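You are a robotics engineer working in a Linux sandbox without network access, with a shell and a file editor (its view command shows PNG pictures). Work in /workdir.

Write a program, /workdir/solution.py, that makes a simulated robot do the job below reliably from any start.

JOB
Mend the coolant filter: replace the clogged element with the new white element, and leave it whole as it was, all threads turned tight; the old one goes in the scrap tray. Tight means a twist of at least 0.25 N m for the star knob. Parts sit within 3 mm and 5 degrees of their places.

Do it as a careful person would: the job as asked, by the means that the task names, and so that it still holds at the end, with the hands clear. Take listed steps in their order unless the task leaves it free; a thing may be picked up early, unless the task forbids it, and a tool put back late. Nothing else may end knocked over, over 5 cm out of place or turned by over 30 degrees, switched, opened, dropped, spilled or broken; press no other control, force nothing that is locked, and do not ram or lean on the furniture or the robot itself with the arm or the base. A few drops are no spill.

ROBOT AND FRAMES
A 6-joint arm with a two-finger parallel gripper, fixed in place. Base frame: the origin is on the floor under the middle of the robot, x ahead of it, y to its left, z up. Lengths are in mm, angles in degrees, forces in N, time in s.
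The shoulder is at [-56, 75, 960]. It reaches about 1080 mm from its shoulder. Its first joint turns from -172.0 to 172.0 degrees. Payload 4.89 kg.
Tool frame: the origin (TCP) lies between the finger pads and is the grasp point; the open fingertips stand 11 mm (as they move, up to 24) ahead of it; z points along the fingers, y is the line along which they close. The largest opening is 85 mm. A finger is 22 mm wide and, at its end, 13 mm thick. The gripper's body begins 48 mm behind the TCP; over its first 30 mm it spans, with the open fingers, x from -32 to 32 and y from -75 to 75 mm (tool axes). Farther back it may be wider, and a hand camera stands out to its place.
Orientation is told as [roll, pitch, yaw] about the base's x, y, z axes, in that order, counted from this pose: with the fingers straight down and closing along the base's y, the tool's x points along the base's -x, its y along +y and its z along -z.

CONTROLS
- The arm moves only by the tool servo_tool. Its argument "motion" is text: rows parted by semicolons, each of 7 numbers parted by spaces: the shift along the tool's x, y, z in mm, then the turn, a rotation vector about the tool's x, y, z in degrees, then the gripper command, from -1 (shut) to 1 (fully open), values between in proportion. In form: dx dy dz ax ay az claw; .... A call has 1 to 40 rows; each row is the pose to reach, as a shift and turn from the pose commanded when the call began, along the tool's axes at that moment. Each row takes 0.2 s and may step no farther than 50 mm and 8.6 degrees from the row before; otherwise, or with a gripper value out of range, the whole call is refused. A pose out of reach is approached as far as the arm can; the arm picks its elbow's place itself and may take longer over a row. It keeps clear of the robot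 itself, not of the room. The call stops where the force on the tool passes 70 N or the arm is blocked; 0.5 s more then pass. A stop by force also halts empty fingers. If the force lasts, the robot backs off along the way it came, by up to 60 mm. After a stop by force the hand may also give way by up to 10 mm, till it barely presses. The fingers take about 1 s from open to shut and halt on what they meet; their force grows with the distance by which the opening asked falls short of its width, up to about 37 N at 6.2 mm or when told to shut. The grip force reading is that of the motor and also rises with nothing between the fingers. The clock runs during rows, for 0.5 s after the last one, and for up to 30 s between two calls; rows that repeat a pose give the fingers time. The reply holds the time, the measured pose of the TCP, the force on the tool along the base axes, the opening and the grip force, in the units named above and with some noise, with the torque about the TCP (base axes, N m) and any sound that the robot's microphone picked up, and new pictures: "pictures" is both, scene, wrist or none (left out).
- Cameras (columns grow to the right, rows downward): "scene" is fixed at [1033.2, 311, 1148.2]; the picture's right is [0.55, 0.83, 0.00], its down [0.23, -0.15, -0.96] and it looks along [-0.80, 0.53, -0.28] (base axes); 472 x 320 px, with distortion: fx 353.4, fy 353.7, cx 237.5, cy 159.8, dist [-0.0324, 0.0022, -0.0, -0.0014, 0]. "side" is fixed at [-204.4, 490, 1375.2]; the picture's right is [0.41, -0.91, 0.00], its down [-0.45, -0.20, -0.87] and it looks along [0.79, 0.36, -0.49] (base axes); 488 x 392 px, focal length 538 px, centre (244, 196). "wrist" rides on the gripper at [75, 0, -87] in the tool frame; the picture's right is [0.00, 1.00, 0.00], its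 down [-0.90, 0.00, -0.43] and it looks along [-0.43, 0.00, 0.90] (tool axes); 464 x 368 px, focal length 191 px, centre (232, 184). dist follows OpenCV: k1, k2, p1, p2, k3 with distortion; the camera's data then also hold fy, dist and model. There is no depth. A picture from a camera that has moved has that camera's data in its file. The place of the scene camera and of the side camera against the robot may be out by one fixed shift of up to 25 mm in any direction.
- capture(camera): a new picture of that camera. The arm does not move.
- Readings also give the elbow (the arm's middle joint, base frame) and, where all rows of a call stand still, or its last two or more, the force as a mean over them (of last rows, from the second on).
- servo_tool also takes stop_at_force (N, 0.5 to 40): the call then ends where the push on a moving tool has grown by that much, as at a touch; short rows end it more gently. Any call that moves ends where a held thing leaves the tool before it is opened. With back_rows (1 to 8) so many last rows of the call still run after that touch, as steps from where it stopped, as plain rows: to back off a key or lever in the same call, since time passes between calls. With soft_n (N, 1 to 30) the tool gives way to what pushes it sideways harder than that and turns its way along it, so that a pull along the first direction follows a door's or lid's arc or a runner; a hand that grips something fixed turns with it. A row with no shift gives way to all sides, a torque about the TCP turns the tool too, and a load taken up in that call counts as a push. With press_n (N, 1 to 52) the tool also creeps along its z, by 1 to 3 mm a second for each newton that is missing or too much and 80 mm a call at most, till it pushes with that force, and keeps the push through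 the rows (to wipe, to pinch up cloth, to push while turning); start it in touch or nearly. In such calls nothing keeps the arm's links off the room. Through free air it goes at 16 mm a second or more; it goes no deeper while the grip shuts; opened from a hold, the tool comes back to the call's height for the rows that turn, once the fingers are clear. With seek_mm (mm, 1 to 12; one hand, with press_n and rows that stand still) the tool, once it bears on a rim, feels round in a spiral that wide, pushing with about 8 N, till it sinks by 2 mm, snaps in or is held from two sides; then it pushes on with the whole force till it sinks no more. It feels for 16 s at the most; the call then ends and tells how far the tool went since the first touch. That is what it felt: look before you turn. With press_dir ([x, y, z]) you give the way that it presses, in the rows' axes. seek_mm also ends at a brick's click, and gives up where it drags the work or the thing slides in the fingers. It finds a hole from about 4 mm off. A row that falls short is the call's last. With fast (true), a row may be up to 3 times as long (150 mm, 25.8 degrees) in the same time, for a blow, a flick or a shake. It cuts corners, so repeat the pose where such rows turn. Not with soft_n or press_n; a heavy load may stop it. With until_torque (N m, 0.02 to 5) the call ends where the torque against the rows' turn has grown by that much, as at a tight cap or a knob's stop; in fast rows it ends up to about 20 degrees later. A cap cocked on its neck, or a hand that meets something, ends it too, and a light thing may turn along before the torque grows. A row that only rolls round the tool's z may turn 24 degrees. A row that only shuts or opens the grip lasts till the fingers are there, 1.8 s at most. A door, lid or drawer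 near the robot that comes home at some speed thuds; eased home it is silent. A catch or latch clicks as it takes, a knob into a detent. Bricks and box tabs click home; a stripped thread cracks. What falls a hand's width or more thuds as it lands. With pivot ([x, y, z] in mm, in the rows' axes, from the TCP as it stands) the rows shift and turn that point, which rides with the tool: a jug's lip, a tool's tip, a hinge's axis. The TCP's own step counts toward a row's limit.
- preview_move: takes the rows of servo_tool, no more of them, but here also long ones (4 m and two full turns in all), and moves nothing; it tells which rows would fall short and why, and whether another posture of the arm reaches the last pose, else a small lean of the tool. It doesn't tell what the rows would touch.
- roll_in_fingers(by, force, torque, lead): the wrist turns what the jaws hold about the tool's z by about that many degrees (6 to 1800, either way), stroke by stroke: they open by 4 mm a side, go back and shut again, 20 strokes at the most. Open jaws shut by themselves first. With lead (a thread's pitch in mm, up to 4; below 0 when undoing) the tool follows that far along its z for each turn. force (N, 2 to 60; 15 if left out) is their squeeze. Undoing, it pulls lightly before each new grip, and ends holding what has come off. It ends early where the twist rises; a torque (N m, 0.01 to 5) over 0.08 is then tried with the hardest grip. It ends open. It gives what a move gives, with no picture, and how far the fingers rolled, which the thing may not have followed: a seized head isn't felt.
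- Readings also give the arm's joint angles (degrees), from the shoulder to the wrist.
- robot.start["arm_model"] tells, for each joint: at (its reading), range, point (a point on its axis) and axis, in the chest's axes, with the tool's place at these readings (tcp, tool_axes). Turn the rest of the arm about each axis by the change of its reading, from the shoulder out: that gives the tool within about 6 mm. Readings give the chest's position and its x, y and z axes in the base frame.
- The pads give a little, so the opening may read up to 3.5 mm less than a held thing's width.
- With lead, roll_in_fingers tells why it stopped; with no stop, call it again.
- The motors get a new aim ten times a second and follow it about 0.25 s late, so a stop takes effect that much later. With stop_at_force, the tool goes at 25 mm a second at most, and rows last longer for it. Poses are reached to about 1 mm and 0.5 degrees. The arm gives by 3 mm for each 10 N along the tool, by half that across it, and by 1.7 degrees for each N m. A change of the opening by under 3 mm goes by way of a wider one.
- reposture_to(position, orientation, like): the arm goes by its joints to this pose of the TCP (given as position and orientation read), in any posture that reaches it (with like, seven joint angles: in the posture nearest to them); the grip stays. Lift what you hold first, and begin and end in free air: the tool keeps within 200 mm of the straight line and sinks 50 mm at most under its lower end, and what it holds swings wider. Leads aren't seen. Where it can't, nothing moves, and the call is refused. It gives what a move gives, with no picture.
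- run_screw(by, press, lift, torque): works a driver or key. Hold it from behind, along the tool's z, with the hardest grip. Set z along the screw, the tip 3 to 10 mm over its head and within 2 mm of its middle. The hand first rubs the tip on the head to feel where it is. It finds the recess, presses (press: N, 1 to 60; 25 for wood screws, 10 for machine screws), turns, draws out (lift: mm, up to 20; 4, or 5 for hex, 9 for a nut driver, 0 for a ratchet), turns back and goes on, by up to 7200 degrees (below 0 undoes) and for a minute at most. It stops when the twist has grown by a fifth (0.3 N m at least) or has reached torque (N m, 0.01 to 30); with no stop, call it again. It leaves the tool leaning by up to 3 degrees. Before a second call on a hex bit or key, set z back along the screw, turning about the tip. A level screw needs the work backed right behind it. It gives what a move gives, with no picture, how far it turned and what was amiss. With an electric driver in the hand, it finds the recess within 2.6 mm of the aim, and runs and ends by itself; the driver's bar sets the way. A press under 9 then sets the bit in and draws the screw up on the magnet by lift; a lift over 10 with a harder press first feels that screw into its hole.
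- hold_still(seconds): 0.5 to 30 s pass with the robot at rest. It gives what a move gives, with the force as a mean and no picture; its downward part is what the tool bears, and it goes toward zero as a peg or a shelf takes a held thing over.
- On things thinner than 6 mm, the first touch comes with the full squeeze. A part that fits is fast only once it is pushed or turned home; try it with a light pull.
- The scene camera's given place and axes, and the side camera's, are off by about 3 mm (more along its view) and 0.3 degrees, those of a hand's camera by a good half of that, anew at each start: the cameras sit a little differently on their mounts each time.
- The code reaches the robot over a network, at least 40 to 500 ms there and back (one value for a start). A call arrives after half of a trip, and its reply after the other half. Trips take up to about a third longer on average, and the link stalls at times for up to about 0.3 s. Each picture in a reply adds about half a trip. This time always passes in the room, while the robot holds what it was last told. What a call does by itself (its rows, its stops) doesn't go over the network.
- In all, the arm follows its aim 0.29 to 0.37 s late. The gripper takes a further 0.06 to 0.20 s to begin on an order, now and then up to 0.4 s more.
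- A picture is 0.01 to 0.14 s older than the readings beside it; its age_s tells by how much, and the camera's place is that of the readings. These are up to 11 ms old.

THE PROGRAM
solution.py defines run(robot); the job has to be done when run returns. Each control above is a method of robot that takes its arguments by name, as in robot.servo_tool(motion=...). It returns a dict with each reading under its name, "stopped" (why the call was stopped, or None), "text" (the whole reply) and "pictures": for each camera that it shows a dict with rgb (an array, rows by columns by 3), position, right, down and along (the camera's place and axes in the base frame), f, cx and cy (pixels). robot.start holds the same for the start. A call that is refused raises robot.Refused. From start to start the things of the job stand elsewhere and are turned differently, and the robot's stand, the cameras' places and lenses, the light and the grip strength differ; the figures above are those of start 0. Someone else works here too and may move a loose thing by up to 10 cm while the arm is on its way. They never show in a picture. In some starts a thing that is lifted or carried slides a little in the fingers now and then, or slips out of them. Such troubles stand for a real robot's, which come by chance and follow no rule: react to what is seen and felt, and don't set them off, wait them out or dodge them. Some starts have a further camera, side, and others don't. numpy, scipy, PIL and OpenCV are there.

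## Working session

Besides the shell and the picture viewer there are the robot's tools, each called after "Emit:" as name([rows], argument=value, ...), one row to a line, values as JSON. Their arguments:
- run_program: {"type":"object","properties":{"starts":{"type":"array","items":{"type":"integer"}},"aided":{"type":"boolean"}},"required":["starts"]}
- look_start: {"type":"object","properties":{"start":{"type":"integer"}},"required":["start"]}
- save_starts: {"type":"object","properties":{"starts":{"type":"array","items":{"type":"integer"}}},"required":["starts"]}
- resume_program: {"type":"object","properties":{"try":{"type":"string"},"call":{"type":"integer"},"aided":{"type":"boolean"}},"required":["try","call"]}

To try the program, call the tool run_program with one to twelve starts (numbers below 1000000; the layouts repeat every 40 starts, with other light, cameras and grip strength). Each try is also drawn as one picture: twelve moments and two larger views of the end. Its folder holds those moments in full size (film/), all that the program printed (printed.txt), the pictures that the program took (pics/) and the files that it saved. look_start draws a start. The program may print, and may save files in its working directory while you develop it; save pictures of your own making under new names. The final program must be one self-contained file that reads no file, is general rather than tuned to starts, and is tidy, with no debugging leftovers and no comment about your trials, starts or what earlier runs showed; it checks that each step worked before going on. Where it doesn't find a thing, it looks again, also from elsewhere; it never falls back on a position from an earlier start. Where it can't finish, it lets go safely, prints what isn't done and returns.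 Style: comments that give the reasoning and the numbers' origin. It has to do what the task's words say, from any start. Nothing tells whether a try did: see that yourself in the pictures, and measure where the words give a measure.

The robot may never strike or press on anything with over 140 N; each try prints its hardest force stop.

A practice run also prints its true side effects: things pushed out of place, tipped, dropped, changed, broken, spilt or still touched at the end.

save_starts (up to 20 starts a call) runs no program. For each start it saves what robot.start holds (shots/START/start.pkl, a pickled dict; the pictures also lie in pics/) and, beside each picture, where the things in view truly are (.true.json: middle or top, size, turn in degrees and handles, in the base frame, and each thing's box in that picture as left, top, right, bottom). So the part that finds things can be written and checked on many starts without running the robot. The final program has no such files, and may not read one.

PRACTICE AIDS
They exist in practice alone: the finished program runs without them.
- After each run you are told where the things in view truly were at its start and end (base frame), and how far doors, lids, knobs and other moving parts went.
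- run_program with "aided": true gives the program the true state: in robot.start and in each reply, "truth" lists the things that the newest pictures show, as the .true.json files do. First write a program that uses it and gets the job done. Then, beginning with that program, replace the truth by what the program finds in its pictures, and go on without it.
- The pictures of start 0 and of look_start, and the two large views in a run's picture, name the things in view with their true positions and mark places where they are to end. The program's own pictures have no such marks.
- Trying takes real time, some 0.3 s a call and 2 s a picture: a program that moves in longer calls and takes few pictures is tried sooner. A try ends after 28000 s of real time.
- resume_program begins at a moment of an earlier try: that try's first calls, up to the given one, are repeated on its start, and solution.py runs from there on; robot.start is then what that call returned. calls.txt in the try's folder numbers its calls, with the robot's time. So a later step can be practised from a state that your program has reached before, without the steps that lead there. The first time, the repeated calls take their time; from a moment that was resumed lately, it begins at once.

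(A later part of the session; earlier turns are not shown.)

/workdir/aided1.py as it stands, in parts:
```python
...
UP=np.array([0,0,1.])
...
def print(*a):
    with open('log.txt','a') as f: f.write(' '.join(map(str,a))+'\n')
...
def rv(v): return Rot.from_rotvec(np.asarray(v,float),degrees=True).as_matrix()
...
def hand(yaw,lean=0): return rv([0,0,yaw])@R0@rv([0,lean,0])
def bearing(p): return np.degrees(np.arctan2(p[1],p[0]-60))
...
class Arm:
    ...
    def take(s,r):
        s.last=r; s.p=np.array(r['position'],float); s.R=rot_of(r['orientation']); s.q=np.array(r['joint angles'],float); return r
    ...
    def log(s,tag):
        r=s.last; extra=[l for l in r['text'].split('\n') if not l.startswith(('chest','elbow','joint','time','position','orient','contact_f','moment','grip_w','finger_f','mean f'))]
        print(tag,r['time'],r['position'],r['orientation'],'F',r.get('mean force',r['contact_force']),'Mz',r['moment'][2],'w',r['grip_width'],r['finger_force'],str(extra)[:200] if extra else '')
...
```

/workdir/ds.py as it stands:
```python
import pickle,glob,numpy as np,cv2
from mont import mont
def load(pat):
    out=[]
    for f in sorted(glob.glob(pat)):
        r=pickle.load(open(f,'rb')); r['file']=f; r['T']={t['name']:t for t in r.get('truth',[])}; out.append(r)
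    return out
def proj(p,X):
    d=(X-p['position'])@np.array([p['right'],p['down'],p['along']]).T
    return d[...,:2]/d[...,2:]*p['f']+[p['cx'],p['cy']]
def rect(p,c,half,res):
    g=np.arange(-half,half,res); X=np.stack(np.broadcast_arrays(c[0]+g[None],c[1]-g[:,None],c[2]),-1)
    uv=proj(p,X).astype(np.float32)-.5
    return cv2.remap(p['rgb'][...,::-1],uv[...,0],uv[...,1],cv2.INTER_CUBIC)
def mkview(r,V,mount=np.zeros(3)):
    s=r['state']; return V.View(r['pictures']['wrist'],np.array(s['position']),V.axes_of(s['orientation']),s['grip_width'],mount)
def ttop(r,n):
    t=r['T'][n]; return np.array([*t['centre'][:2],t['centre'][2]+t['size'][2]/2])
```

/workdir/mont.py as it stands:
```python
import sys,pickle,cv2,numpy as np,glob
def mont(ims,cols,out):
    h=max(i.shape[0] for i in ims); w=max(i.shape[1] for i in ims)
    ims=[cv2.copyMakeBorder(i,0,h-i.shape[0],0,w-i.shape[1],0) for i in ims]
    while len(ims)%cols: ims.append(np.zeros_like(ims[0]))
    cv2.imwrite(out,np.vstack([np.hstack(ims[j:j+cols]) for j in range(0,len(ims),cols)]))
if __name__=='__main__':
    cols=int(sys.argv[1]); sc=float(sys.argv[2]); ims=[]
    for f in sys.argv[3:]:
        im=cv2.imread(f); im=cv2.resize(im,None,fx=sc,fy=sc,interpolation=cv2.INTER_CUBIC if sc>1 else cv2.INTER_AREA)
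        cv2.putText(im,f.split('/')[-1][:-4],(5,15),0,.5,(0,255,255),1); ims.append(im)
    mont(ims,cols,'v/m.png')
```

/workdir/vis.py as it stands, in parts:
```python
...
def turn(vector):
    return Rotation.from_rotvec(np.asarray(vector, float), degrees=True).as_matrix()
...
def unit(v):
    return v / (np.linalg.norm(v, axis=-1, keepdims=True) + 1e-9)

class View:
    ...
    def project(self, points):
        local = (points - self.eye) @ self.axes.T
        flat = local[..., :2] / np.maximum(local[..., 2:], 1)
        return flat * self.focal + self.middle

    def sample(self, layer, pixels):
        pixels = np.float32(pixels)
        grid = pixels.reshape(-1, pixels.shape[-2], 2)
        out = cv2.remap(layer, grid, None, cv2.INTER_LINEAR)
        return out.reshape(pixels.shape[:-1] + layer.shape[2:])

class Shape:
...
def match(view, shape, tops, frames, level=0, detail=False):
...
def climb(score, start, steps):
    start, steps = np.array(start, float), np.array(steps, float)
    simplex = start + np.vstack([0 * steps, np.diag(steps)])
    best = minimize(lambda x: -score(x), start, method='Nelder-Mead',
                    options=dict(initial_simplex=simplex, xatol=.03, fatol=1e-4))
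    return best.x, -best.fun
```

```bash
cd /workdir; cat >> vis.py <<'E'

KNOB = Shape([(18.55, -1.7), (18.55, -12)], lobes=1.8, count=72)
CANISTER = Shape([(23.8, 0), (27.8, -5.3), (27.8, -94)], holes=[(4.5, 0)])
ELEMENT = Shape([(19.7, 0), (19.7, -72)], holes=[(4.9, 0), (4.9, -72)])
E
python - <<'E'
from ds import *
import vis as V
np.set_printoptions(suppress=True,precision=2,linewidth=200)
M={}
for st in (0,3,5,7,13,16,18,23,24,26,34,38):
  A=[];B=[];zs=[];sp=[]
  for r in load(f'runs/012_start{st}/0[1-5]*.pkl'):
    v=mkview(r,V); T=ttop(r,'star knob'); y=r['T']['star knob']['yaw']
    def sc(x,l): return V.match(v,V.KNOB,np.array([T+[x[0],x[1],0]]),V.turn([0,0,y+x[2]]),l)[0]
    x,s=V.climb(lambda x:sc(x,1),[0,0,0],[1,1,2]); x,s=V.climb(lambda x:sc(x,0),x,[.5,.5,1]); sp.append(x[2])
    P=T+[x[0],x[1],0]; d=V.unit(P-v.eye); Pj=np.eye(3)-np.outer(d,d)
    A.append(np.hstack([Pj,-Pj@v.tool[:,:2]])); B.append(Pj@v.eye)
  A=np.vstack(A);B=np.hstack(B); x=np.linalg.lstsq(A,B,rcond=None)[0]
  M[st]=np.r_[x[3:],0],x[2]-900
  print(st,'F err',x[:3]-T,'mount',x[3:],'res',np.abs(A@x-B).max().round(2),'spin',np.array(sp),T)
pickle.dump(M,open('mounts.pkl','wb'))
E
```

```text
0 F err [-0.39  0.64  1.27] mount [-1.03  1.7 ] res 0.16 spin [-0.    0.03 -0.19  0.66  0.04] [380. 745. 900.]
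3 F err [0.09 0.05 1.99] mount [-1.54  0.17] res 0.4 spin [-0.59 -0.41 -0.08  0.57 -0.52] [ 695. -380.  900.]
5 F err [-0.49 -0.04 -1.4 ] mount [-0.96  1.51] res 0.23 spin [-0.39 -0.48 -0.75 -0.67  0.15] [725. 188. 900.]
7 F err [ 0.04 -0.15  1.58] mount [-3.06  0.36] res 0.21 spin [-0.43 -0.55  0.22  0.51 -0.13] [ 223. -760.  900.]
13 F err [ 0.29  0.07 -0.66] mount [0.25 0.18] res 0.16 spin [0.29 0.01 2.1  0.77 0.07] [380. 695. 900.]
16 F err [ 0.2   0.22 -1.94] mount [0.16 0.33] res 0.18 spin [-0.73 -0.02  1.03  0.23 -0.09] [866. 187. 900.]
18 F err [-0.15 -0.22  0.32] mount [-1.52 -0.29] res 0.16 spin [-0.15 -0.61  0.31  0.19 -0.47] [530. 695. 900.]
23 F err [-0.13 -0.26 -1.08] mount [ 1.18 -0.66] res 0.28 spin [-0.11  0.53  1.04 -0.18 -0.24] [ 645. -530.  900.]
24 F err [-0.05  0.01 -1.95] mount [1.47 0.99] res 0.23 spin [ 0.5  -0.24  0.02 -0.29  0.54] [430. 645. 900.]
26 F err [ 0.03  0.31 -0.71] mount [ 0.76 -0.72] res 0.15 spin [-0.2  -0.05 -0.1   0.74  0.07] [380. 695. 900.]
34 F err [-0.04 -0.33  1.32] mount [-0.92  1.3 ] res 0.22 spin [0.08 0.18 0.53 0.86 0.35] [831. 294. 900.]
38 F err [-0.11  0.27 -0.8 ] mount [ 1.43 -1.12] res 0.15 spin [-0.19  0.05 -0.14  1.3  -0.2 ] [330. 595. 900.]
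```

```bash
cd /workdir; python - <<'E'
from ds import *
import vis as V
np.set_printoptions(suppress=True,precision=2,linewidth=200)
M=pickle.load(open('mounts.pkl','rb'))
a=np.arange(24)*np.pi/12; ring=np.c_[np.cos(a),np.sin(a),0*a]
for st in (0,3,5,7,13,16,18,23,24,26,34,38):
  out={}
  for r in load(f'runs/012_start{st}/[0-4]*.pkl'):
    if 'state' not in r or any(k in r['file'] for k in ('held','low','grip','up','above','in.','seat','snug')): continue
    v=mkview(r,V,M[st][0])
    if 'over.' in r['file']: F=ttop(r,'star knob')*[1,1,0]+[0,0,740]
    g=np.mgrid[-200:200:5,-200:200:5].reshape(2,-1).T; px=v.project(F+np.c_[g,0*g[:,0]])[None]
    ok=v.sample(v.clear,px)[0]>.99; c=v.sample(v.rgb,px)[0][ok]; bench=np.median(c,0)
    out.setdefault('bench',[]).append(bench)
    for n in ('star knob','filter canister','white element','clogged element'):
        if n in r['T'] and not (n=='filter canister' and r['T'].get('star knob',{'centre':[0,0,0]})['centre'][2]>880):
            if n=='white element' and r['T'][n]['centre'][2]>800: continue
            px=v.project(ttop(r,n)+[0,0,M[st][1]]+12*ring)[None]
            if v.sample(v.clear,px).min()>.9: out.setdefault(n,[]).append(np.median(v.sample(v.rgb,px)[0],0)/bench)
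  s=f'{st} '
  for n,c in out.items():
    c=np.array(c); L=np.log(c); s+=f"| {n[:5]} L {c.mean(1).min():.2f}-{c.mean(1).max():.2f} rb {np.percentile(L[:,0]-L[:,2],[0,50,100])} "
  print(s)
E
```

```text
0 | bench L 103.42-140.31 rb [-0.09 -0.05  0.06] | star  L 0.20-0.81 rb [0.08 0.13 0.21] | white L 1.38-1.69 rb [0.06 0.12 0.15] | filte L 0.90-1.48 rb [0.12 0.16 0.21] | clogg L 0.60-0.68 rb [0.64 0.66 0.7 ] 
3 | bench L 132.48-188.92 rb [-0.08 -0.04  0.05] | star  L 0.22-0.55 rb [0.13 0.16 0.24] | white L 1.22-1.70 rb [0.01 0.05 0.2 ] | filte L 0.85-1.37 rb [0.09 0.16 0.22] | clogg L 0.52-0.71 rb [0.59 0.69 0.75] 
5 | bench L 121.43-169.85 rb [-0.17 -0.13 -0.02] | star  L 0.23-0.82 rb [0.02 0.13 0.2 ] | white L 1.41-1.55 rb [0.05 0.13 0.17] | filte L 0.95-1.37 rb [0.1  0.16 0.19] | clogg L 0.55-0.70 rb [0.59 0.65 0.69] 
7 | bench L 113.86-150.16 rb [-0.19 -0.14 -0.08] | star  L 0.20-0.56 rb [0.1  0.15 0.22] | white L 1.35-1.71 rb [0.09 0.15 0.2 ] | filte L 0.85-1.35 rb [0.15 0.18 0.21] | clogg L 0.51-0.75 rb [0.66 0.67 0.74] 
13 | bench L 149.55-181.47 rb [-0.14 -0.11 -0.06] | star  L 0.21-0.83 rb [0.07 0.14 0.17] | white L 1.33-1.59 rb [0.09 0.15 0.16] | filte L 1.00-1.47 rb [0.15 0.16 0.19] | clogg L 0.61-0.71 rb [0.58 0.61 0.65] 
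16 | bench L 125.92-163.33 rb [-0.08 -0.06  0.05] | star  L 0.19-0.79 rb [0.11 0.2  0.25] | white L 1.10-1.45 rb [0.08 0.11 0.17] | filte L 0.93-1.46 rb [0.11 0.17 0.2 ] | clogg L 0.55-0.59 rb [0.59 0.66 0.74] 
18 | bench L 106.72-133.95 rb [-0.18 -0.12 -0.03] | star  L 0.19-0.72 rb [0.09 0.14 0.23] | white L 1.51-1.68 rb [0.11 0.15 0.17] | filte L 0.97-1.52 rb [0.13 0.17 0.22] | clogg L 0.56-0.71 rb [0.65 0.66 0.74] 
23 | bench L 131.50-147.28 rb [-0.05  0.    0.02] | star  L 0.21-0.81 rb [0.11 0.17 0.24] | white L 1.20-1.40 rb [0.12 0.14 0.18] | filte L 0.97-1.14 rb [0.14 0.14 0.16] 
24 | bench L 128.27-160.42 rb [-0.17 -0.14 -0.09] | star  L 0.21-0.79 rb [0.09 0.14 0.19] | white L 1.16-1.44 rb [0.12 0.16 0.18] | filte L 1.01-1.51 rb [0.16 0.17 0.2 ] | clogg L 0.51-0.75 rb [0.61 0.64 0.71] 
26 | bench L 117.52-145.37 rb [-0.17 -0.13 -0.09] | star  L 0.20-0.73 rb [0.1  0.15 0.21] | white L 1.49-1.72 rb [0.13 0.15 0.19] | filte L 1.03-1.50 rb [0.15 0.18 0.22] | clogg L 0.51-0.71 rb [0.66 0.68 0.73] 
34 | bench L 120.97-172.54 rb [-0.16 -0.11  0.  ] | star  L 0.19-0.78 rb [0.1  0.16 0.22] | white L 1.47-1.83 rb [0.06 0.12 0.15] | filte L 0.98-1.53 rb [0.16 0.17 0.21] | clogg L 0.61-0.68 rb [0.62 0.64 0.75] 
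38 | bench L 106.55-158.07 rb [-0.16 -0.12 -0.1 ] | star  L 0.22-0.82 rb [0.12 0.16 0.19] | white L 1.48-1.96 rb [0.12 0.17 0.22] | filte L 1.03-1.43 rb [0.16 0.17 0.18] | clogg L 0.54-0.72 rb [0.61 0.67 0.72] 
```

```bash
cd /workdir; cat > t1.py <<'E'
from ds import *
import vis as V
np.set_printoptions(suppress=True,precision=2,linewidth=200)
M=pickle.load(open('mounts.pkl','rb'))
a=np.arange(72)*np.pi/36; ring=np.c_[np.cos(a),np.sin(a),0*a]
def chroma(c): L=np.log(c+8); return np.stack([L[...,0]-L[...,2],L[...,1]-L[...,2]/2-L[...,0]/2,L.mean(-1)],-1)
ims=[]
for st in (0,3,7,16,23,38):
  rs=load(f'runs/012_start{st}/00*.pkl')+load(f'runs/012_start{st}/0[139]*.pkl')+load(f'runs/012_start{st}/1[34]*.pkl')
  for i,r in enumerate(rs):
    v=mkview(r,V,M[st][0]); C=chroma(cv2.GaussianBlur(v.rgb,(0,0),1.2))
    if i==0:
        F=ttop(r,'star knob')*[1,1,0]+[0,0,740]; b=np.median(v.sample(C,v.project(F+np.vstack([ring*95,ring*110]))[None])[0],0); print(st,b)
    d=C-b; m=(abs(d[...,0])<.085)&(abs(d[...,1])<.05)&(abs(d[...,2])<.4)
    im=v.rgb[...,::-1].copy(); im[m]=im[m]*.5+[0,120,0]; ims.append(cv2.resize(im.astype(np.uint8),None,fx=.68,fy=.68,interpolation=cv2.INTER_AREA))
  while len(ims)%6: ims.append(0*ims[0])
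mont(ims,6,'v/m.png')
E
python t1.py
```

```text
0 [-0.07  0.01  4.95]
3 [-0.06  0.02  5.29]
7 [-0.15  0.04  5.12]
16 [-0.07  0.05  5.1 ]
23 [-0.04  0.02  5.09]
38 [-0.14  0.02  5.13]
```

View /workdir/v/m.png

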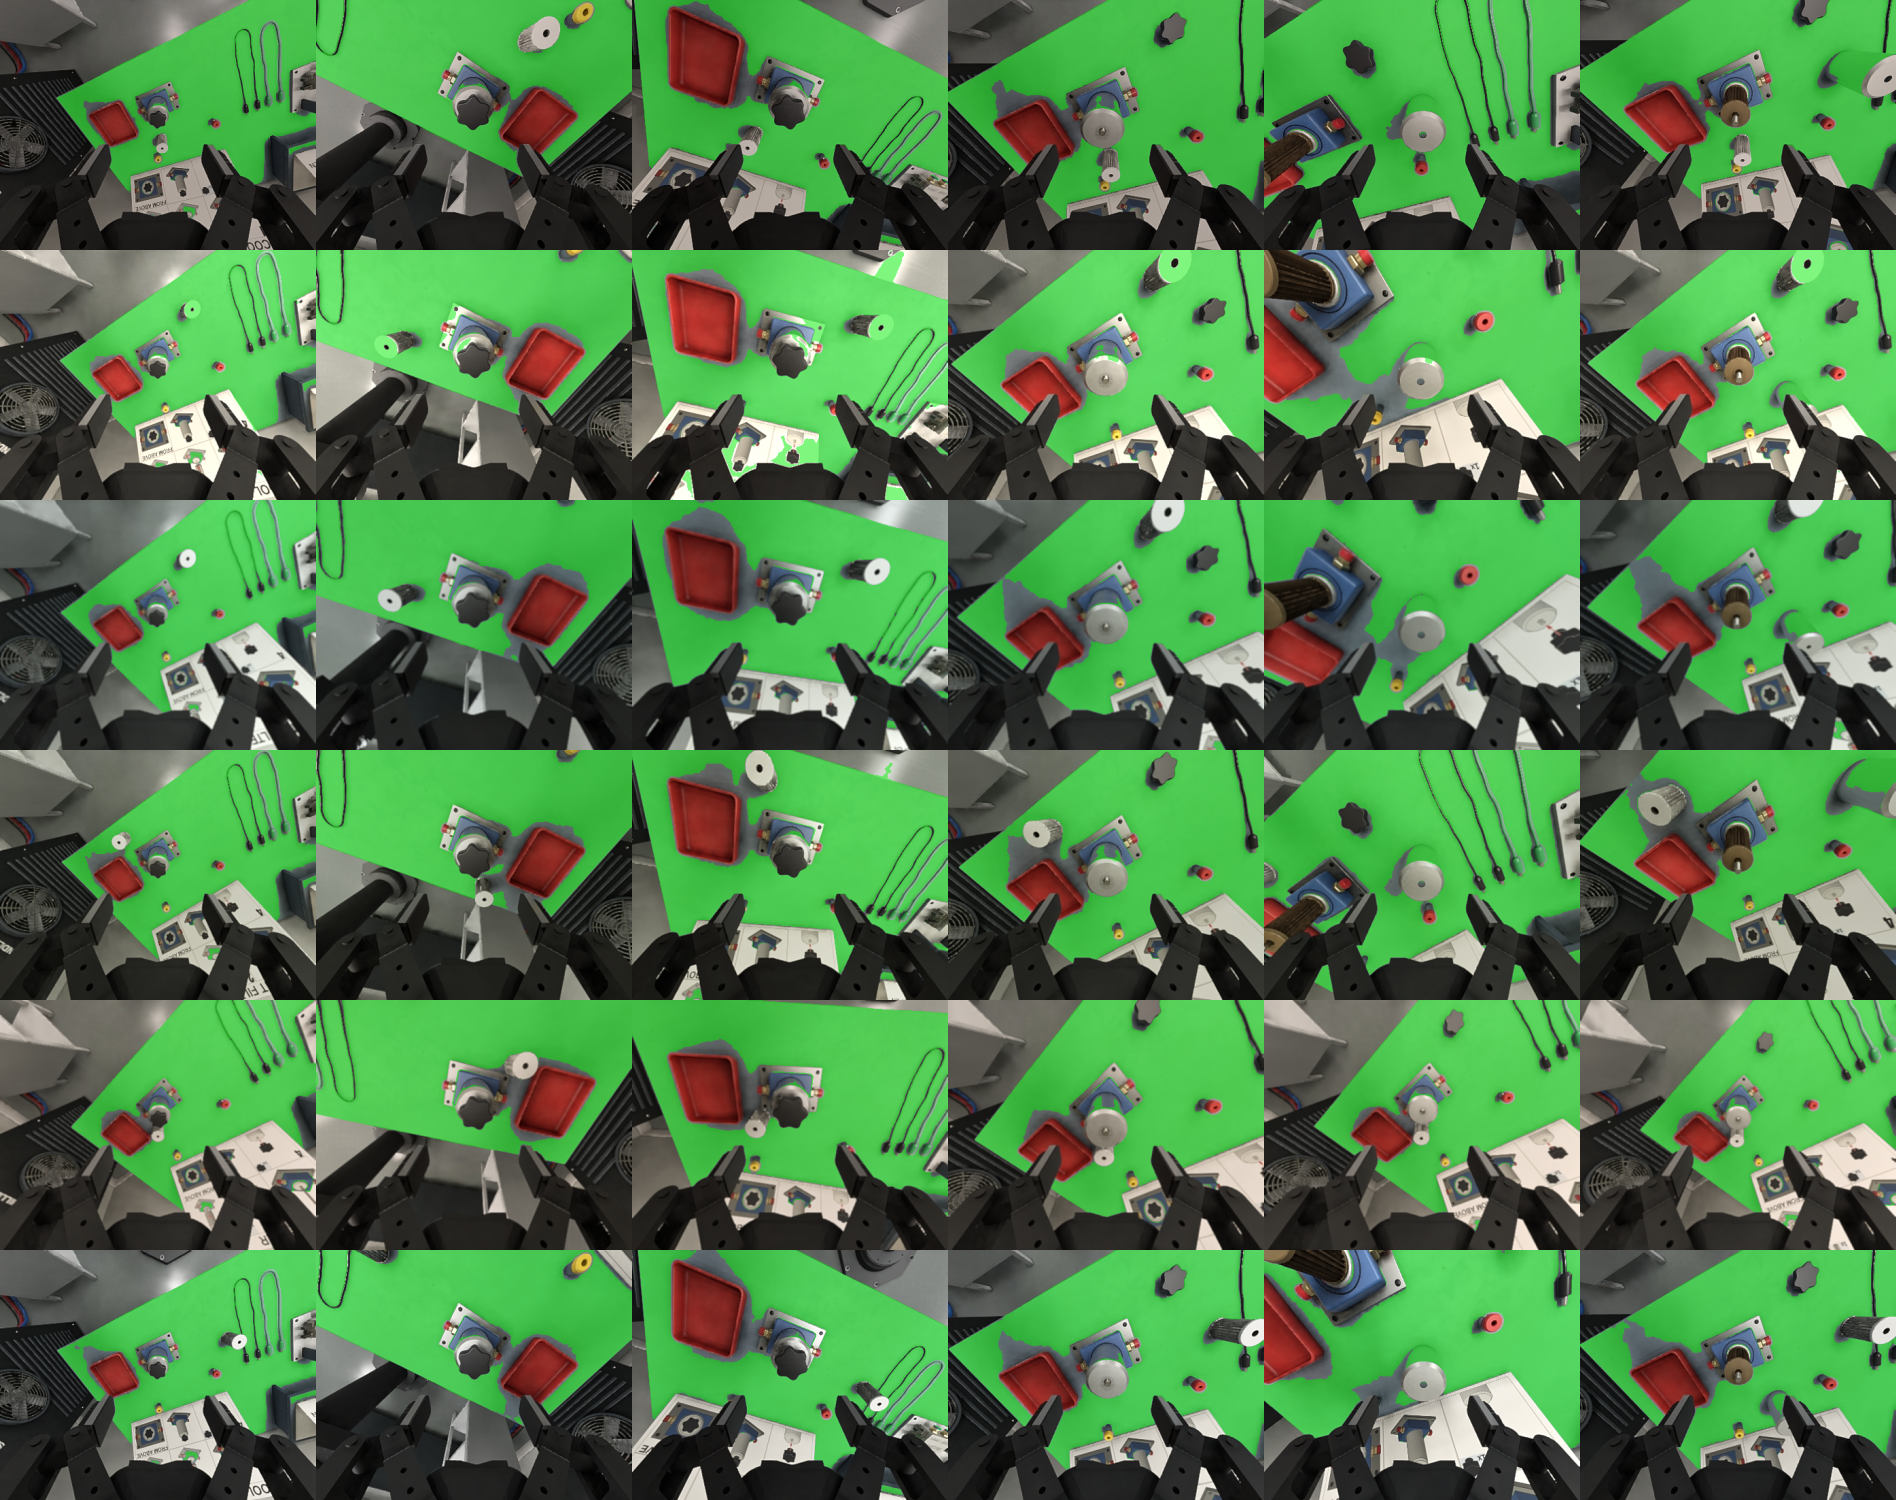

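```bash
cd /workdir; cat > t2.py <<'E'
from ds import *
import vis as V, time, sys
np.set_printoptions(suppress=True,precision=2,linewidth=200)
M=pickle.load(open('mounts.pkl','rb'))
def cands(v,shape,c,reach,step=3.,k=6):
    g=np.mgrid[-reach:reach+1:step,-reach:reach+1:step].reshape(2,-1).T; tops=c+np.c_[g,0*g[:,0]]
    tops=tops[v.sample(v.clear,v.project(tops)[None])[0]>.99] if len(tops)<32000 else tops[v.sample(v.clear,v.project(tops)[:,None])[:,0]>.99]
    spins=np.arange(0,60,12) if shape.lobes else [0]
    S=np.array([np.concatenate([V.match(v,shape,tops[i:i+2000],V.turn([0,0,s]),1) for i in range(0,len(tops),2000)]) for s in spins])
    best=S.max(0); out=[]
    for _ in range(k):
        i=best.argmax(); x=[*tops[i,:2],spins[S[:,i].argmax()]]
        f=lambda x,l: V.match(v,shape,np.array([[x[0],x[1],c[2]]]),V.turn([0,0,x[2] if shape.lobes else 0]),l)[0]
        x,s1=V.climb(lambda x:f(x,1),x,[1.5,1.5,4]); x,s=V.climb(lambda x:f(x,0),x,[.5,.5,1]); out.append((np.array([*x[:2],c[2]]),s,s1,best[i]))
        best[np.linalg.norm(tops-tops[i],axis=1)<12]=-1
    return out
if __name__=='__main__':
  for n,shape,tags in (('white element',V.ELEMENT,('00_over','*whitefar','*whitepre')),('filter canister',V.CANISTER,('*over2','*canfar','2*canpre')),('star knob',V.KNOB,('00_over','*over2','*knobfar','3*knobpre'))):
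    for tag in tags:
        T=[];Fa=[];E=[]; t0=time.time()
        for r in load(f'runs/012_start*/{tag}.pkl'):
            st=int(r['file'].split('start')[1].split('/')[0]); v=mkview(r,V,M[st][0])
            if n not in r['T']: continue
            t=ttop(r,n)+[0,0,M[st][1]]; cs=cands(v,shape,t+[1.3,-1.1,0],120)
            tr=[c for c in cs if np.linalg.norm(c[0]-t)<4]; fa=[c for c in cs if np.linalg.norm(c[0]-t)>=8]
            T.append(max([c[1] for c in tr],default=0)); Fa.append(max([c[1] for c in fa],default=0)); E.append(np.linalg.norm(max(tr,key=lambda c:c[1])[0]-t) if tr else 9)
        print(n,tag,round((time.time()-t0)/len(T),1),'s\n  true',np.array(T),'\n  false',np.array(Fa),'\n  err',np.array(E),flush=True)
E
python t2.py
```

```text
white element 00_over 0.9 s
  true [0.5  0.6  0.55 0.68 0.41 0.57 0.44 0.51 0.47 0.56 0.61 0.52] 
  false [0.2  0.21 0.2  0.17 0.21 0.19 0.2  0.23 0.21 0.2  0.2  0.2 ] 
  err [0.98 1.02 0.12 0.83 0.77 0.12 1.09 1.06 0.54 1.03 1.7  0.71]
white element *whitefar 0.9 s
  true [0.54 0.6  0.53 0.58 0.58 0.63 0.56 0.55 0.51 0.57 0.59 0.46] 
  false [0.15 0.31 0.32 0.33 0.34 0.47 0.23 0.42 0.37 0.18 0.33 0.32] 
  err [1.05 0.9  0.59 1.16 0.67 0.33 1.03 0.76 1.04 0.12 1.15 1.15]
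white element *whitepre 0.9 s
  true [0.46 0.58 0.4  0.53 0.51 0.57 0.5  0.51 0.5  0.49 0.58 0.39] 
  false [0.17 0.24 0.22 0.22 0.37 0.3  0.13 0.3  0.27 0.15 0.25 0.12] 
  err [0.81 0.97 0.74 1.57 0.68 0.73 1.97 0.5  0.75 0.43 1.38 1.43]
filter canister *over2 1.0 s
  true [0.5  0.5  0.51 0.47 0.5  0.49 0.   0.46 0.   0.   0.  ] 
  false [0.15 0.14 0.15 0.11 0.14 0.13 0.15 0.13 0.14 0.13 0.16] 
  err [0.76 1.14 0.62 0.8  0.52 0.75 9.   1.44 9.   9.   9.  ]
filter canister *canfar 1.0 s
  true [0.45 0.47 0.47 0.43 0.43 0.48 0.43 0.41 0.43 0.43 0.4  0.39 0.36] 
  false [0.12 0.17 0.13 0.13 0.12 0.14 0.13 0.18 0.14 0.16 0.17 0.18 0.14] 
  err [0.54 0.65 0.87 0.39 1.08 0.62 0.19 0.81 0.95 0.85 1.02 0.89 0.35]
filter canister 2*canpre 0.9 s
  true [0.49 0.44 0.47 0.4  0.4  0.45 0.42 0.45 0.43 0.4  0.43 0.47 0.37] 
  false [0.15 0.18 0.14 0.12 0.12 0.13 0.13 0.16 0.12 0.16 0.16 0.17 0.14] 
  err [1.25 0.55 0.5  0.5  0.72 0.36 0.41 0.41 0.55 0.49 0.27 0.69 0.8 ]
star knob 00_over 2.2 s
  true [0.61 0.65 0.62 0.58 0.52 0.65 0.56 0.64 0.61 0.65 0.65 0.55] 
  false [0.22 0.27 0.26 0.19 0.29 0.23 0.22 0.24 0.21 0.23 0.24 0.24] 
  err [0.95 1.07 0.36 0.84 0.56 0.58 0.4  0.3  0.88 0.15 1.18 0.53]
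star knob *over2 2.0 s
  true [0.5  0.52 0.49 0.5  0.54 0.52 0.54 0.49 0.52 0.49 0.5 ] 
  false [0.26 0.24 0.23 0.22 0.24 0.23 0.28 0.28 0.25 0.25 0.26] 
  err [1.74 1.09 1.1  0.91 0.89 0.51 1.48 0.85 1.02 1.45 0.52]
star knob *knobfar 2.6 s
  true [0.63 0.67 0.65 0.59 0.67 0.64 0.65 0.61 0.65 0.66 0.58] 
  false [0.2  0.24 0.29 0.24 0.22 0.21 0.29 0.29 0.22 0.29 0.26] 
  err [0.8  0.41 0.91 0.33 0.61 0.85 0.51 1.15 0.41 0.5  0.58]
star knob 3*knobpre 1.7 s
  true [0.58 0.63 0.6  0.56 0.63 0.58 0.6  0.59 0.56 0.58 0.52] 
  false [0.2  0.22 0.28 0.23 0.28 0.19 0.21 0.25 0.23 0.3  0.31] 
  err [0.44 0.12 0.27 0.53 0.61 0.57 0.32 0.64 0.59 0.21 0.64]
```

```bash
cd /workdir; grep -n "roll_in" ex*.py lib0.py | cut -c1-220; ls runs; grep -h -i "roll" runs/00*/printed.txt runs/010*/printed.txt | cut -c1-330 | head -40; grep -h "roll\|LOST\|left the\|heard" runs/012*/log.txt | cut -c1-330; grep -B1 -A0 "^SNAP snug" runs/012*/log.txt | cut -c1-260 | grep turn
```

```text
ex2.py:15:    a.last=robot.roll_in_fingers(by=-360,force=30,lead=-1.25); short(a.last); a.sync()
ex2.py:18:        a.last=robot.roll_in_fingers(by=-720,force=30,lead=-1.25); short(a.last); a.sync()
ex5.py:3:    a.last=robot.roll_in_fingers(by=1800,force=30,lead=1.25,torque=0.4); a.sync(); a.log('roll'); short(a.last); snap(a,'t1')
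ex5.py:6:        a.last=robot.roll_in_fingers(by=720,force=30,lead=1.25,torque=0.4); a.sync(); a.log('roll'); short(a.last); snap(a,'t1')
003_start1
004_start1
005_start1
006_start1
007_start1
008_start1
009_start1
010_start2
010_start3
010_start4
011_start0
011_start13
011_start16
011_start18
011_start23
011_start24
011_start26
011_start3
011_start34
011_start38
011_start5
011_start7
012_start0
012_start13
012_start16
012_start18
012_start23
012_start24
012_start26
012_start3
012_start34
012_start38
012_start5
012_start7
   TEXT ['time: 47.8', 'position: [380.0, 695.7, 903.0]', 'orientation: [-0.1, -0.2, 89.8]', 'contact_force: [-0.1, -0.6, -0.9]', 'mean force: [-0.11, 0.11, 0.0]', 'moment: [-0.04, 0.01, -0.02]', 'grip_width: 61.5', 'finger_force: 0.0', 'fingers rolled: -360.0', 'strokes: 4'] ['stopped', 'text', 'time', 'position', 'orientation'
   TEXT ['time: 120.0', 'position: [380.1, 695.0, 906.6]', 'orientation: [-0.2, -0.2, 89.8]', 'contact_force: [0.2, 0.8, 0.0]', 'mean force: [-0.04, 0.08, -0.2]', 'moment: [0.01, 0.01, 0.02]', 'grip_width: 61.5', 'finger_force: 0.1', 'fingers rolled: -720.0', 'strokes: 6'] ['stopped', 'text', 'time', 'position', 'orientation', '
   TEXT ['time: 191.7', 'position: [380.2, 694.1, 910.3]', 'orientation: [0.1, -0.1, 89.6]', 'contact_force: [-0.2, -0.3, 0.7]', 'mean force: [0.09, 0.05, -0.23]', 'moment: [0.03, 0.02, -0.02]', 'grip_width: 61.5', 'finger_force: 0.1', 'fingers rolled: -720.0', 'strokes: 6'] ['stopped', 'text', 'time', 'position', 'orientation',
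   TEXT ['time: 216.2', 'position: [380.1, 694.6, 915.9]', 'orientation: [0.3, -0.3, -150.5]', 'contact_force: [0.4, -0.1, 0.7]', 'moment: [0.01, 0.02, 0.0]', 'grip_width: 42.3', 'finger_force: 35.9', 'fingers rolled: -300.0', 'strokes: 3', 'stopped: it has come off its thread and is still held'] ['stopped', 'text', 'time', 'pos
roll t 278.3 p [380.8, 695.4, 950.6] o [0.0, 0.0, 90.3] F [0.5, -0.6, 0.6] M [0.0, 0.0, -0.01] w 0.0 29.6 stop the jaws are shut, and hold nothing | cmd [380.8 695.4 950.6]
   TEXT ['mean force: [-0.07, -0.11, -0.02]', 'fingers rolled: 0.0', 'strokes: 0', 'stopped: the jaws are shut, and hold nothing']
roll t 402.3 p [380.2, 694.8, 901.9] o [0.2, -0.1, -99.1] F [0.5, -0.6, 0.6] M [0.0, 0.0, -0.01] w 55.2 0.1 stop None | cmd [380.2 694.8 901.9]
   TEXT ['mean force: [-0.08, -0.11, -0.03]', 'fingers rolled: 1120.0', 'strokes: 7']
roll t 458.4 p [380.2, 695.2, 900.6] o [0.8, -0.6, -98.9] F [0.5, 0.6, -1.2] M [0.0, 0.0, 0.01] w 55.5 0.1 stop None | cmd [380.2 695.2 900.6]
   TEXT ['mean force: [0.03, -0.14, -0.1]', 'fingers rolled: 720.0', 'strokes: 5']
roll t 485.6 p [380.3, 695.1, 900.8] o [-0.5, -0.6, 18.5] F [-0.3, -0.2, -0.4] M [0.02, -0.02, 0.0] w 55.5 0.1 stop the twist at the wrist rose to the torque asked for | cmd [380.3 695.1 900.8]
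   TEXT ['mean force: [-0.05, 0.18, 0.12]', 'fingers rolled: 102.0', 'strokes: 3', 'stopped: the twist at the wrist rose to the torque asked for']
roll 352.6 [380.2, 745.0, 898.3] [0.1, 0.3, 149.9] F [-0.23, 0.11, -0.04] Mz 0.01 w 55.2 0.1 ['fingers rolled: 0.0', 'strokes: 2', 'stopped: the twist at the wrist rose to the torque asked for']
roll 309.9 [379.9, 695.1, 898.7] [0.1, -0.1, 147.8] F [-0.11, 0.03, 0.1] Mz 0.06 w 55.7 0.1 ['fingers rolled: 0.0', 'strokes: 2', 'stopped: the twist at the wrist rose to the torque asked for']
roll 379.9 [866.2, 188.1, 900.3] [0.2, 0.0, 80.6] F [0.09, -0.11, -0.04] Mz 0.0 w 55.6 0.1 ['fingers rolled: 0.0', 'strokes: 2', 'stopped: the twist at the wrist rose to the torque asked for']
roll 307.8 [529.0, 695.9, 897.0] [0.0, 0.0, 137.8] F [0.0, -0.01, -0.26] Mz 0.03 w 55.2 0.1 ['fingers rolled: 0.0', 'strokes: 2', 'stopped: the twist at the wrist rose to the torque asked for']
go 153.0 [643.4, -529.7, 965.6] [-0.1, 0.0, -42.1] F [0.7, 0.4, -0.4] Mz -0.03 w 0.0 28.9 ['stopped in row 9: the held thing left the tool; the commanded pose is now the measured one']
LOST can
roll 318.9 [430.7, 644.4, 898.4] [0.1, 0.0, 142.7] F [-0.05, 0.01, 0.02] Mz 0.02 w 55.7 0.2 ['fingers rolled: 0.0', 'strokes: 2', 'stopped: the twist at the wrist rose to the torque asked for']
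roll 347.0 [380.7, 694.8, 899.7] [0.3, -0.1, 148.0] F [-0.07, 0.04, 0.08] Mz -0.01 w 55.0 0.1 ['fingers rolled: 0.0', 'strokes: 2', 'stopped: the twist at the wrist rose to the torque asked for']
roll 345.6 [696.2, -378.5, 898.8] [0.1, 0.1, 52.5] F [0.09, -0.16, -0.06] Mz 0.0 w 56.4 0.0 ['fingers rolled: 0.0', 'strokes: 2', 'stopped: the twist at the wrist rose to the torque asked for']
roll 329.3 [831.0, 292.9, 900.1] [-0.2, 0.0, 103.2] F [-0.02, 0.01, 0.06] Mz -0.01 w 55.5 0.0 ['fingers rolled: 0.0', 'strokes: 2', 'stopped: the twist at the wrist rose to the torque asked for']
roll 322.6 [330.5, 594.5, 898.0] [0.1, 0.3, 148.3] F [-0.1, 0.04, -0.13] Mz -0.01 w 56.3 0.0 ['fingers rolled: 0.0', 'strokes: 2', 'stopped: the twist at the wrist rose to the torque asked for']
go 141.8 [811.7, 328.7, 844.5] [0.1, -0.4, 16.1] F [-2.9, -0.7, 9.9] Mz 0.03 w 55.7 34.8 ['heard: thud']
roll 326.6 [724.7, 187.1, 899.1] [0.2, 0.1, 98.6] F [0.0, 0.4, 0.02] Mz 0.0 w 55.3 0.1 ['fingers rolled: 0.0', 'strokes: 2', 'stopped: the twist at the wrist rose to the torque asked for']
roll 317.2 [223.3, -760.1, 899.9] [0.4, -0.1, 6.1] F [0.22, 0.02, -0.07] Mz 0.02 w 55.7 0.1 ['fingers rolled: 0.0', 'strokes: 2', 'stopped: the twist at the wrist rose to the torque asked for']
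runs/012_start0/log.txt-turn 337.6 [380.5, 744.8, 898.3] [-0.1, 0.1, 148.8] F [1.2, -2.5, 2.2] Mz -0.46 w 37.8 36.8 ['stopped in row 4: the torque grew by the amount asked; the commanded pose is now the measured one']
runs/012_start13/log.txt-turn 297.0 [380.0, 695.1, 899.2] [0.0, -0.2, 148.1] F [1.7, 1.9, 0.6] Mz -0.47 w 37.9 31.8 ['stopped in row 4: the torque grew by the amount asked; the commanded pose is now the measured one']
runs/012_start16/log.txt-turn 366.1 [866.2, 188.0, 900.8] [-0.2, -0.1, 82.1] F [0.0, -0.6, 1.3] Mz -0.41 w 37.5 38.5 ['stopped in row 5: the torque grew by the amount asked; the commanded pose is now the measured one']
runs/012_start18/log.txt-turn 295.0 [529.0, 695.8, 897.0] [0.0, 0.1, 141.2] F [-3.8, -3.2, 3.1] Mz -0.43 w 37.7 40.6 ['stopped in row 4: the torque grew by the amount asked; the commanded pose is now the measured one']
runs/012_start24/log.txt-turn 305.6 [430.7, 644.4, 898.8] [0.2, -0.1, 140.7] F [-3.2, -1.4, 2.5] Mz -0.48 w 38.2 33.0 ['stopped in row 4: the torque grew by the amount asked; the commanded pose is now the measured one']
runs/012_start26/log.txt-turn 333.8 [380.8, 694.7, 899.9] [0.0, -0.1, 150.4] F [-0.9, -0.4, 0.8] Mz -0.46 w 38.0 35.8 ['stopped in row 4: the torque grew by the amount asked; the commanded pose is now the measured one']
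runs/012_start3/log.txt-turn 332.1 [696.0, -378.5, 899.1] [-0.1, 0.0, 53.6] F [0.7, 1.2, 0.2] Mz -0.44 w 38.1 26.6 ['stopped in row 4: the torque grew by the amount asked; the commanded pose is now the measured one']
runs/012_start34/log.txt-turn 316.1 [831.1, 292.8, 900.3] [0.1, 0.1, 106.1] F [-5.0, -0.6, 2.8] Mz -0.45 w 38.0 34.7 ['stopped in row 4: the torque grew by the amount asked; the commanded pose is now the measured one']
runs/012_start38/log.txt-turn 308.2 [329.7, 595.1, 898.8] [0.0, 0.3, 148.8] F [1.2, -0.1, 0.4] Mz -0.44 w 38.0 30.2 ['stopped in row 4: the torque grew by the amount asked; the commanded pose is now the measured one']
runs/012_start5/log.txt-turn 313.5 [724.7, 187.1, 899.3] [0.1, 0.0, 100.8] F [1.5, 1.8, -0.6] Mz -0.46 w 37.8 34.8 ['stopped in row 4: the torque grew by the amount asked; the commanded pose is now the measured one']
runs/012_start7/log.txt-turn 303.9 [223.0, -760.1, 899.9] [0.1, -0.1, 7.0] F [0.2, 3.0, 1.2] Mz -0.46 w 37.9 34.1 ['stopped in row 4: the torque grew by the amount asked; the commanded pose is now the measured one']
```

```bash
cd /workdir; cat > t3.py <<'E'
from ds import *
import vis as V, time, sys
np.set_printoptions(suppress=True,precision=1,linewidth=200,sign=' ')
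M=pickle.load(open('mounts.pkl','rb'))
from scipy.spatial.transform import Rotation
def inhand(v,shape,top,frame):
    def f(X,l):
        X=np.atleast_2d(X); fr=v.tool@Rotation.from_rotvec(X[:,3:]*[0,1,0],degrees=True).as_matrix()@frame if False else v.tool@V.turn(X[:,3:4]*[0,1,0])@frame
        tops=v.tcp+(top+X[:,:1]*[1,0,0]+X[:,1:2]*[0,1,0]-X[:,2:3]*frame[:,2])@v.tool.T
        return V.match(v,shape,tops,fr,l)-2e-3*(np.abs(X[:,0])+np.abs(X[:,1])+np.abs(X[:,3]))
    G=np.array(np.meshgrid(np.arange(-8,9,2.),[0],np.arange(-4,40,2.),np.arange(-12,13,3.))).reshape(4,-1).T
    x=G[f(G,1).argmax()]
    x,s=V.climb(lambda x:f(x,1)[0],x,[1,1,1,1.5]); x,s=V.climb(lambda x:f(x,0)[0],x,[.5,.5,.5,.7])
    return x,s
for n,shape,tags in (('white element',V.ELEMENT,('whitegrip','whiteup','whiteabove')),('filter canister',V.CANISTER,('cangrip','canup','canabove')),('filter canister',V.CANISTER,('canseat','canheld','canlow')),('star knob',V.KNOB,('knobgrip','knobabove'))):
  print(n,tags)
  for st in (0,3,5,7,13,16,18,24,26,34,38):
    out=f'{st:2d}'
    for i,tag in enumerate(tags):
        r=load(f'runs/012_start{st}/*{tag}.pkl')[-1]; v=mkview(r,V,M[st][0])
        if i==0: top=(ttop(r,n)+[0,0,M[st][1]]-v.tcp)@v.tool; frame=v.tool.T@V.turn([0,0,r['T'][n]['yaw']])
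        x,s=inhand(v,shape,top,frame)
        if i==0: x0=x; out+=f' {x} {s:.2f}'
        else: out+=f' | {x-x0} {s:.2f}'
    print(out)
E
python t3.py
```

```text
white element ('whitegrip', 'whiteup', 'whiteabove')
 0 [-1.7  0.7  2.2  0.3] 0.46 | [ 0.5  0.1 -0.2  0.6] 0.52 | [-2.4  0.4  1.8 -1.1] 0.45
 3 [-2.5  0.5  3.8 -1.3] 0.49 | [ 0.9  0.2 -1.   1.3] 0.65 | [ 1.6  0.2 -1.6  1.9] 0.57
 5 [-0.6 -0.6  1.3  0.8] 0.50 | [-0.5  0.1  0.   0.7] 0.53 | [-0.1  0.5  0.1  0.3] 0.55
 7 [-1.3 -0.1  2.   1.1] 0.44 | [-1.5  0.1  1.2 -1.3] 0.45 | [-0.4 -0.2  0.3 -0.1] 0.45
13 [-1.5  0.1  1.   0.8] 0.49 | [-1.2 -0.1  1.7 -1.5] 0.45 | [ 0.  -0.   0.5 -0. ] 0.49
16 [-1.1 -0.2  1.2  0.9] 0.39 | [-1.7  0.   2.1 -1.6] 0.43 | [-0.   0.2 -0.6 -0.1] 0.52
18 [-0.2 -0.3  0.8  0.9] 0.47 | [-0.1 -0.  -0.   0.5] 0.50 | [-1.1  0.3  0.8  0. ] 0.47
24 [-1.7  0.3  2.1  0.5] 0.43 | [ 0.1 -0.5 -0.1 -0.4] 0.49 | [ 0.4 -0.5 -0.4  0.1] 0.57
26 [-1.7  0.5  1.1  0.6] 0.53 | [ 0.5 -0.1 -0.4 -0. ] 0.54 | [-0.1 -0.1  0.4 -0. ] 0.56
34 [-0.9  0.2  0.3  0.6] 0.45 | [-0.1 -0.2  0.2  0.8] 0.48 | [ 0.4  0.1 -0.4  0.5] 0.48
38 [-3.6  0.   4.6 -1.2] 0.41 | [ 7.3 -0.1 -5.7 -1.1] 0.37 | [ 1.2 -0.3 -1.2  2.7] 0.48
filter canister ('cangrip', 'canup', 'canabove')
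 0 [-0.8  0.4  1.4  0.1] 0.39 | [ 0.3 -0.2 -0.6 -0.2] 0.50 | [-0.3 -0.  -0.  -0.1] 0.49
 3 [-0.7 -0.6  1.6  0.4] 0.55 | [-0.2 -0.1 -0.4 -0.3] 0.62 | [-0.7  0.2  0.4 -0.6] 0.54
 5 [-0.2 -0.4  0.7  0.3] 0.52 | [-0.   0.3  0.3 -0.1] 0.53 | [ 0.3  0.3  1.2 -0.2] 0.55
 7 [-0.5 -0.1  1.1  0.4] 0.45 | [-0.8  0.   0.3  0. ] 0.53 | [-0.9  0.5  0.8 -0.3] 0.46
13 [-0.1 -0.2  0.3  0.4] 0.49 | [-0.3  0.2  0.  -0.1] 0.56 | [-0.5 -0.3  0.1 -0.4] 0.53
16 [-0.  -0.   0.3  0.1] 0.48 | [-0.4 -0.4  0.3  0. ] 0.56 | [-0.3  0.4  0.4 -0. ] 0.51
18 [ 0.3  0.2  0.3  0.5] 0.43 | [-0.1  0.1  0.6 -0.4] 0.55 | [-0.3 -0.7  0.6 -0.5] 0.47
24 [-0.1 -0.2  0.4  0.3] 0.49 | [-0.5 -0.   0.4 -0.1] 0.58 | [-0.7  0.1  0.8 -0.3] 0.52
26 [-0.4  0.3  0.1  0.3] 0.48 | [ 0.  -0.1  0.2  0.1] 0.56 | [-0.3 -0.3  1.2  0. ] 0.53
34 [ 0.1  0.3 -0.9  0.4] 0.43 | [-0.5  0.   0.3 -0.2] 0.55 | [-0.5  0.3  0.5 -0.4] 0.50
38 [-0.2  0.7  1.  -0. ] 0.51 | [-0.4 -0.  -0.3  0.1] 0.56 | [-1.  -0.2  0.9 -0.2] 0.53
filter canister ('canseat', 'canheld', 'canlow')
 0 [-0.6  0.8  1.   0.3] 0.43 | [ 0.1 -0.2  0.3 -0.4] 0.49 | [-0.2  0.2  0.5 -0.3] 0.43
 3 [-0.3  0.4  1.1  0.3] 0.51 | [-0.6 -0.3  0.4  0. ] 0.53 | [-0.1 -0.  -0.1 -0.1] 0.53
 5 [-0.4 -0.5  0.3  0.5] 0.47 | [-0.2 -0.1  0.1 -0.5] 0.51 | [  0.2   0.1  24.2   0.5] 0.43
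 7 [-0.1  0.6  1.2  0.2] 0.41 | [-0.6 -0.4  0.6 -0. ] 0.44 | [-0.3 -0.6  0.2  0.2] 0.43
13 [-0.  -0.1  0.1  0.4] 0.46 | [-0.  -0.   0.4 -0.2] 0.51 | [-0.2  0.   0.4 -0. ] 0.43
16 [ 0.   0.2  0.4  0.1] 0.46 | [-0.4 -0.   0.2 -0.3] 0.52 | [-0.5 -0.2  0.1 -0.1] 0.43
18 [-0.2  1.1  0.3 -0. ] 0.44 | [-0.5 -0.5  0.8  0.2] 0.48 | [-0.2 -0.3  0.2  0.5] 0.40
24 [ 0.1 -0.5  0.6 -0.3] 0.47 | [-0.2 -0.2  0.8  0.3] 0.55 | [ 0.  -0.2 -0.   0.8] 0.47
26 [ 0.5  0.7 -0.7  0.3] 0.46 | [-1.  -0.5  1.4 -0.2] 0.51 | [-0.6 -0.2  1.2 -0.2] 0.44
34 [ 0.3 -0.  -0.6  0.3] 0.44 | [-0.3 -0.5  0.4 -0.1] 0.50 | [ 0.2 -0.2  0.   0.2] 0.40
38 [ 0.7 -0.2  0.3  1.2] 0.45 | [-1.1 -0.2  1.2 -1.2] 0.50 | [-0.4  0.1  0.4 -1.2] 0.49
star knob ('knobgrip', 'knobabove')
 0 [-0.2  0.7  1.1 -3.6] 0.53 | [ 0.5 -1.2 -1.1  2.3] 0.59
 3 [ 0.4  0.2 -0.2 -0. ] 0.57 | [-0.7  0.1  0.2 -0.6] 0.67
 5 [ 0.8  0.1 -0.8 -0.1] 0.47 | [-0.2 -0.1 -1.   0.2] 0.63
 7 [ 0.   0.1  0.2 -0. ] 0.51 | [-0.  -0.1 -1.9  3.6] 0.60
13 [ 0.5  0.  -0.4 -0.3] 0.57 | [ 1.5  0.5 -3.5  4.1] 0.62
16 [ 1.9 -0.3 -2.7  1.9] 0.51 | [ 0.3  0.3 -1.4  2.4] 0.62
18 [ 0.6  0.2 -0.5 -0.3] 0.52 | [-0.4 -0.3 -0.9  0.4] 0.64
24 [ 1.3 -0.3 -1.  -0.3] 0.59 | [ 0.1  0.5 -0.6 -0.6] 0.65
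26 [ 1.6 -0.1 -2.2 -1. ] 0.56 | [-1.8 -0.2  2.2 -0.9] 0.62
34 [ 0.2 -0.4  0.3 -3.9] 0.56 | [-0.6  0.1 -1.   3.7] 0.63
38 [ 0.4 -0.3 -0.  -0.3] 0.48 | [-0.7 -0.3  0.1 -0.4] 0.64
```

```bash
cd /workdir; sed -n '1,/^def run/p' aided1.py | head -n -1 > ex8.py; cat >> ex8.py <<'E'
def run(robot):
    a=Arm(robot); F=np.array([t for t in robot.start['truth'] if t['name']=='star knob'][0]['centre']); F[2]=740; b=bearing(F)
    cp,cR=a.p.copy(),a.R.copy()
    def go(p,R,base,hold=0,step=40,**kw):
        nonlocal cp,cR
        p0,R0_=(cp,cR) if base=='cmd' else (a.p,a.R)
        w=Rot.from_matrix(R0_.T@R).as_rotvec(degrees=True); d=R0_.T@(p-p0); n=int(max(1,np.ceil(max(np.linalg.norm(d)/step,np.linalg.norm(w)/8.3))))
        rs=[np.r_[d,w]*f for f in list(np.arange(1,n+1)/n)+[1]*hold]
        a.take(robot.servo_tool(motion=';'.join(' '.join('%.3f'%v for v in (*r,1)) for r in rs),**kw))
        cp,cR=cp+cR@d,cR@rv(w)
        return a.p-p
    rng=np.random.default_rng(1)
    go(F+UP*260,hand(b),'cmd')
    for base,hold,kw in (('cmd',0,{}),('cmd',2,{}),('mea',0,{}),('mea',2,{}),('cmd',0,dict(stop_at_force=20))):
        E1=[];E2=[];E3=[]
        for i in range(7):
            p=F+[*rng.uniform(-120,20,2),270]; R=hand(b+rng.uniform(-40,40))
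            E1.append(go(p,R,base,hold)); E2.append(go(p-UP*60,R,base,hold,**kw)); E3.append(go(p-UP*70,R,base,hold,**kw))
        print(base,hold,kw,[np.round(np.sqrt(np.mean(np.square(E),0)),2) for E in (E1,E2,E3)],'mean',np.mean(E3,0).round(2),'corr',np.mean(np.array(E2)*np.array(E3),0).round(2))
E
cp ex8.py solution.py
```

```text
(no output)
```

Emit:
run_program(starts=[1,3], aided=true)

```text
start 1: the program ran to its end; ended at 168 s after 106 calls; force stops 0; side effects: none; picture: runs/013_start1/film.png
truly, at the start (base frame, mm): white element middle [366.0, 851.0, 776.0], turned -62.0 degrees; filter canister middle [380.0, 695.0, 827.0], turned 0.0 degrees; star knob middle [380.0, 695.0, 887.0], turned 0.0 degrees; filter scrap tray top [550.0, 705.0, 744.0], turned 0.0 degrees
truly, at the end (base frame, mm): white element middle [366.0, 851.0, 776.0], turned -62.0 degrees; filter canister middle [380.0, 695.0, 827.0], turned 0.0 degrees; star knob middle [380.0, 695.0, 887.0], turned 0.0 degrees; filter scrap tray top [550.0, 705.0, 744.0], turned 0.0 degrees; scrap tray middle [550.0, 705.0, 755.0], turned 0.0 degrees; red-ringed collet middle [225.0, 835.0, 760.0], turned -2.0 degrees; yellow-ringed collet middle [465.0, 895.0, 760.0], turned -2.0 degrees; black air tube middle [90.0, 707.0, 743.0]; black tube plug middle [109.0, 841.0, 747.0], turned 0.0 degrees; black tube plug middle [71.0, 841.0, 747.0], turned 0.0 degrees; green air tube middle [18.0, 712.0, 743.0]; filter leaflet middle [436.0, 1074.0, 873.0], turned -8.0 degrees; green tube plug middle [37.0, 841.0, 747.0], turned 0.0 degrees

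start 3: the program ran to its end; ended at 176 s after 106 calls; force stops 0; side effects: none; picture: runs/013_start3/film.png
truly, at the start (base frame, mm): white element middle [629.0, -242.0, 776.0], turned -113.0 degrees; filter canister middle [695.0, -380.0, 827.0], turned -90.0 degrees; star knob middle [695.0, -380.0, 887.0], turned -90.0 degrees; filter scrap tray top [705.0, -550.0, 744.0], turned -90.0 degrees
truly, at the end (base frame, mm): white element middle [629.0, -242.0, 776.0], turned -113.0 degrees; filter canister middle [695.0, -380.0, 827.0], turned -90.0 degrees; star knob middle [695.0, -380.0, 887.0], turned -90.0 degrees; filter scrap tray top [705.0, -550.0, 744.0], turned -90.0 degrees; scrap tray middle [705.0, -550.0, 755.0], turned -90.0 degrees; yellow-ringed collet middle [895.0, -465.0, 760.0], turned -92.0 degrees; red-ringed collet middle [835.0, -225.0, 760.0], turned -92.0 degrees; filter leaflet middle [1041.0, -435.0, 873.0], turned -94.0 degrees; black air tube middle [707.0, -90.0, 743.0]; black tube plug middle [841.0, -109.0, 747.0], turned -90.0 degrees; black tube plug middle [841.0, -71.0, 747.0], turned -90.0 degrees; green air tube middle [712.0, -18.0, 743.0]; green tube plug middle [841.0, -37.0, 747.0], turned -90.0 degrees
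```

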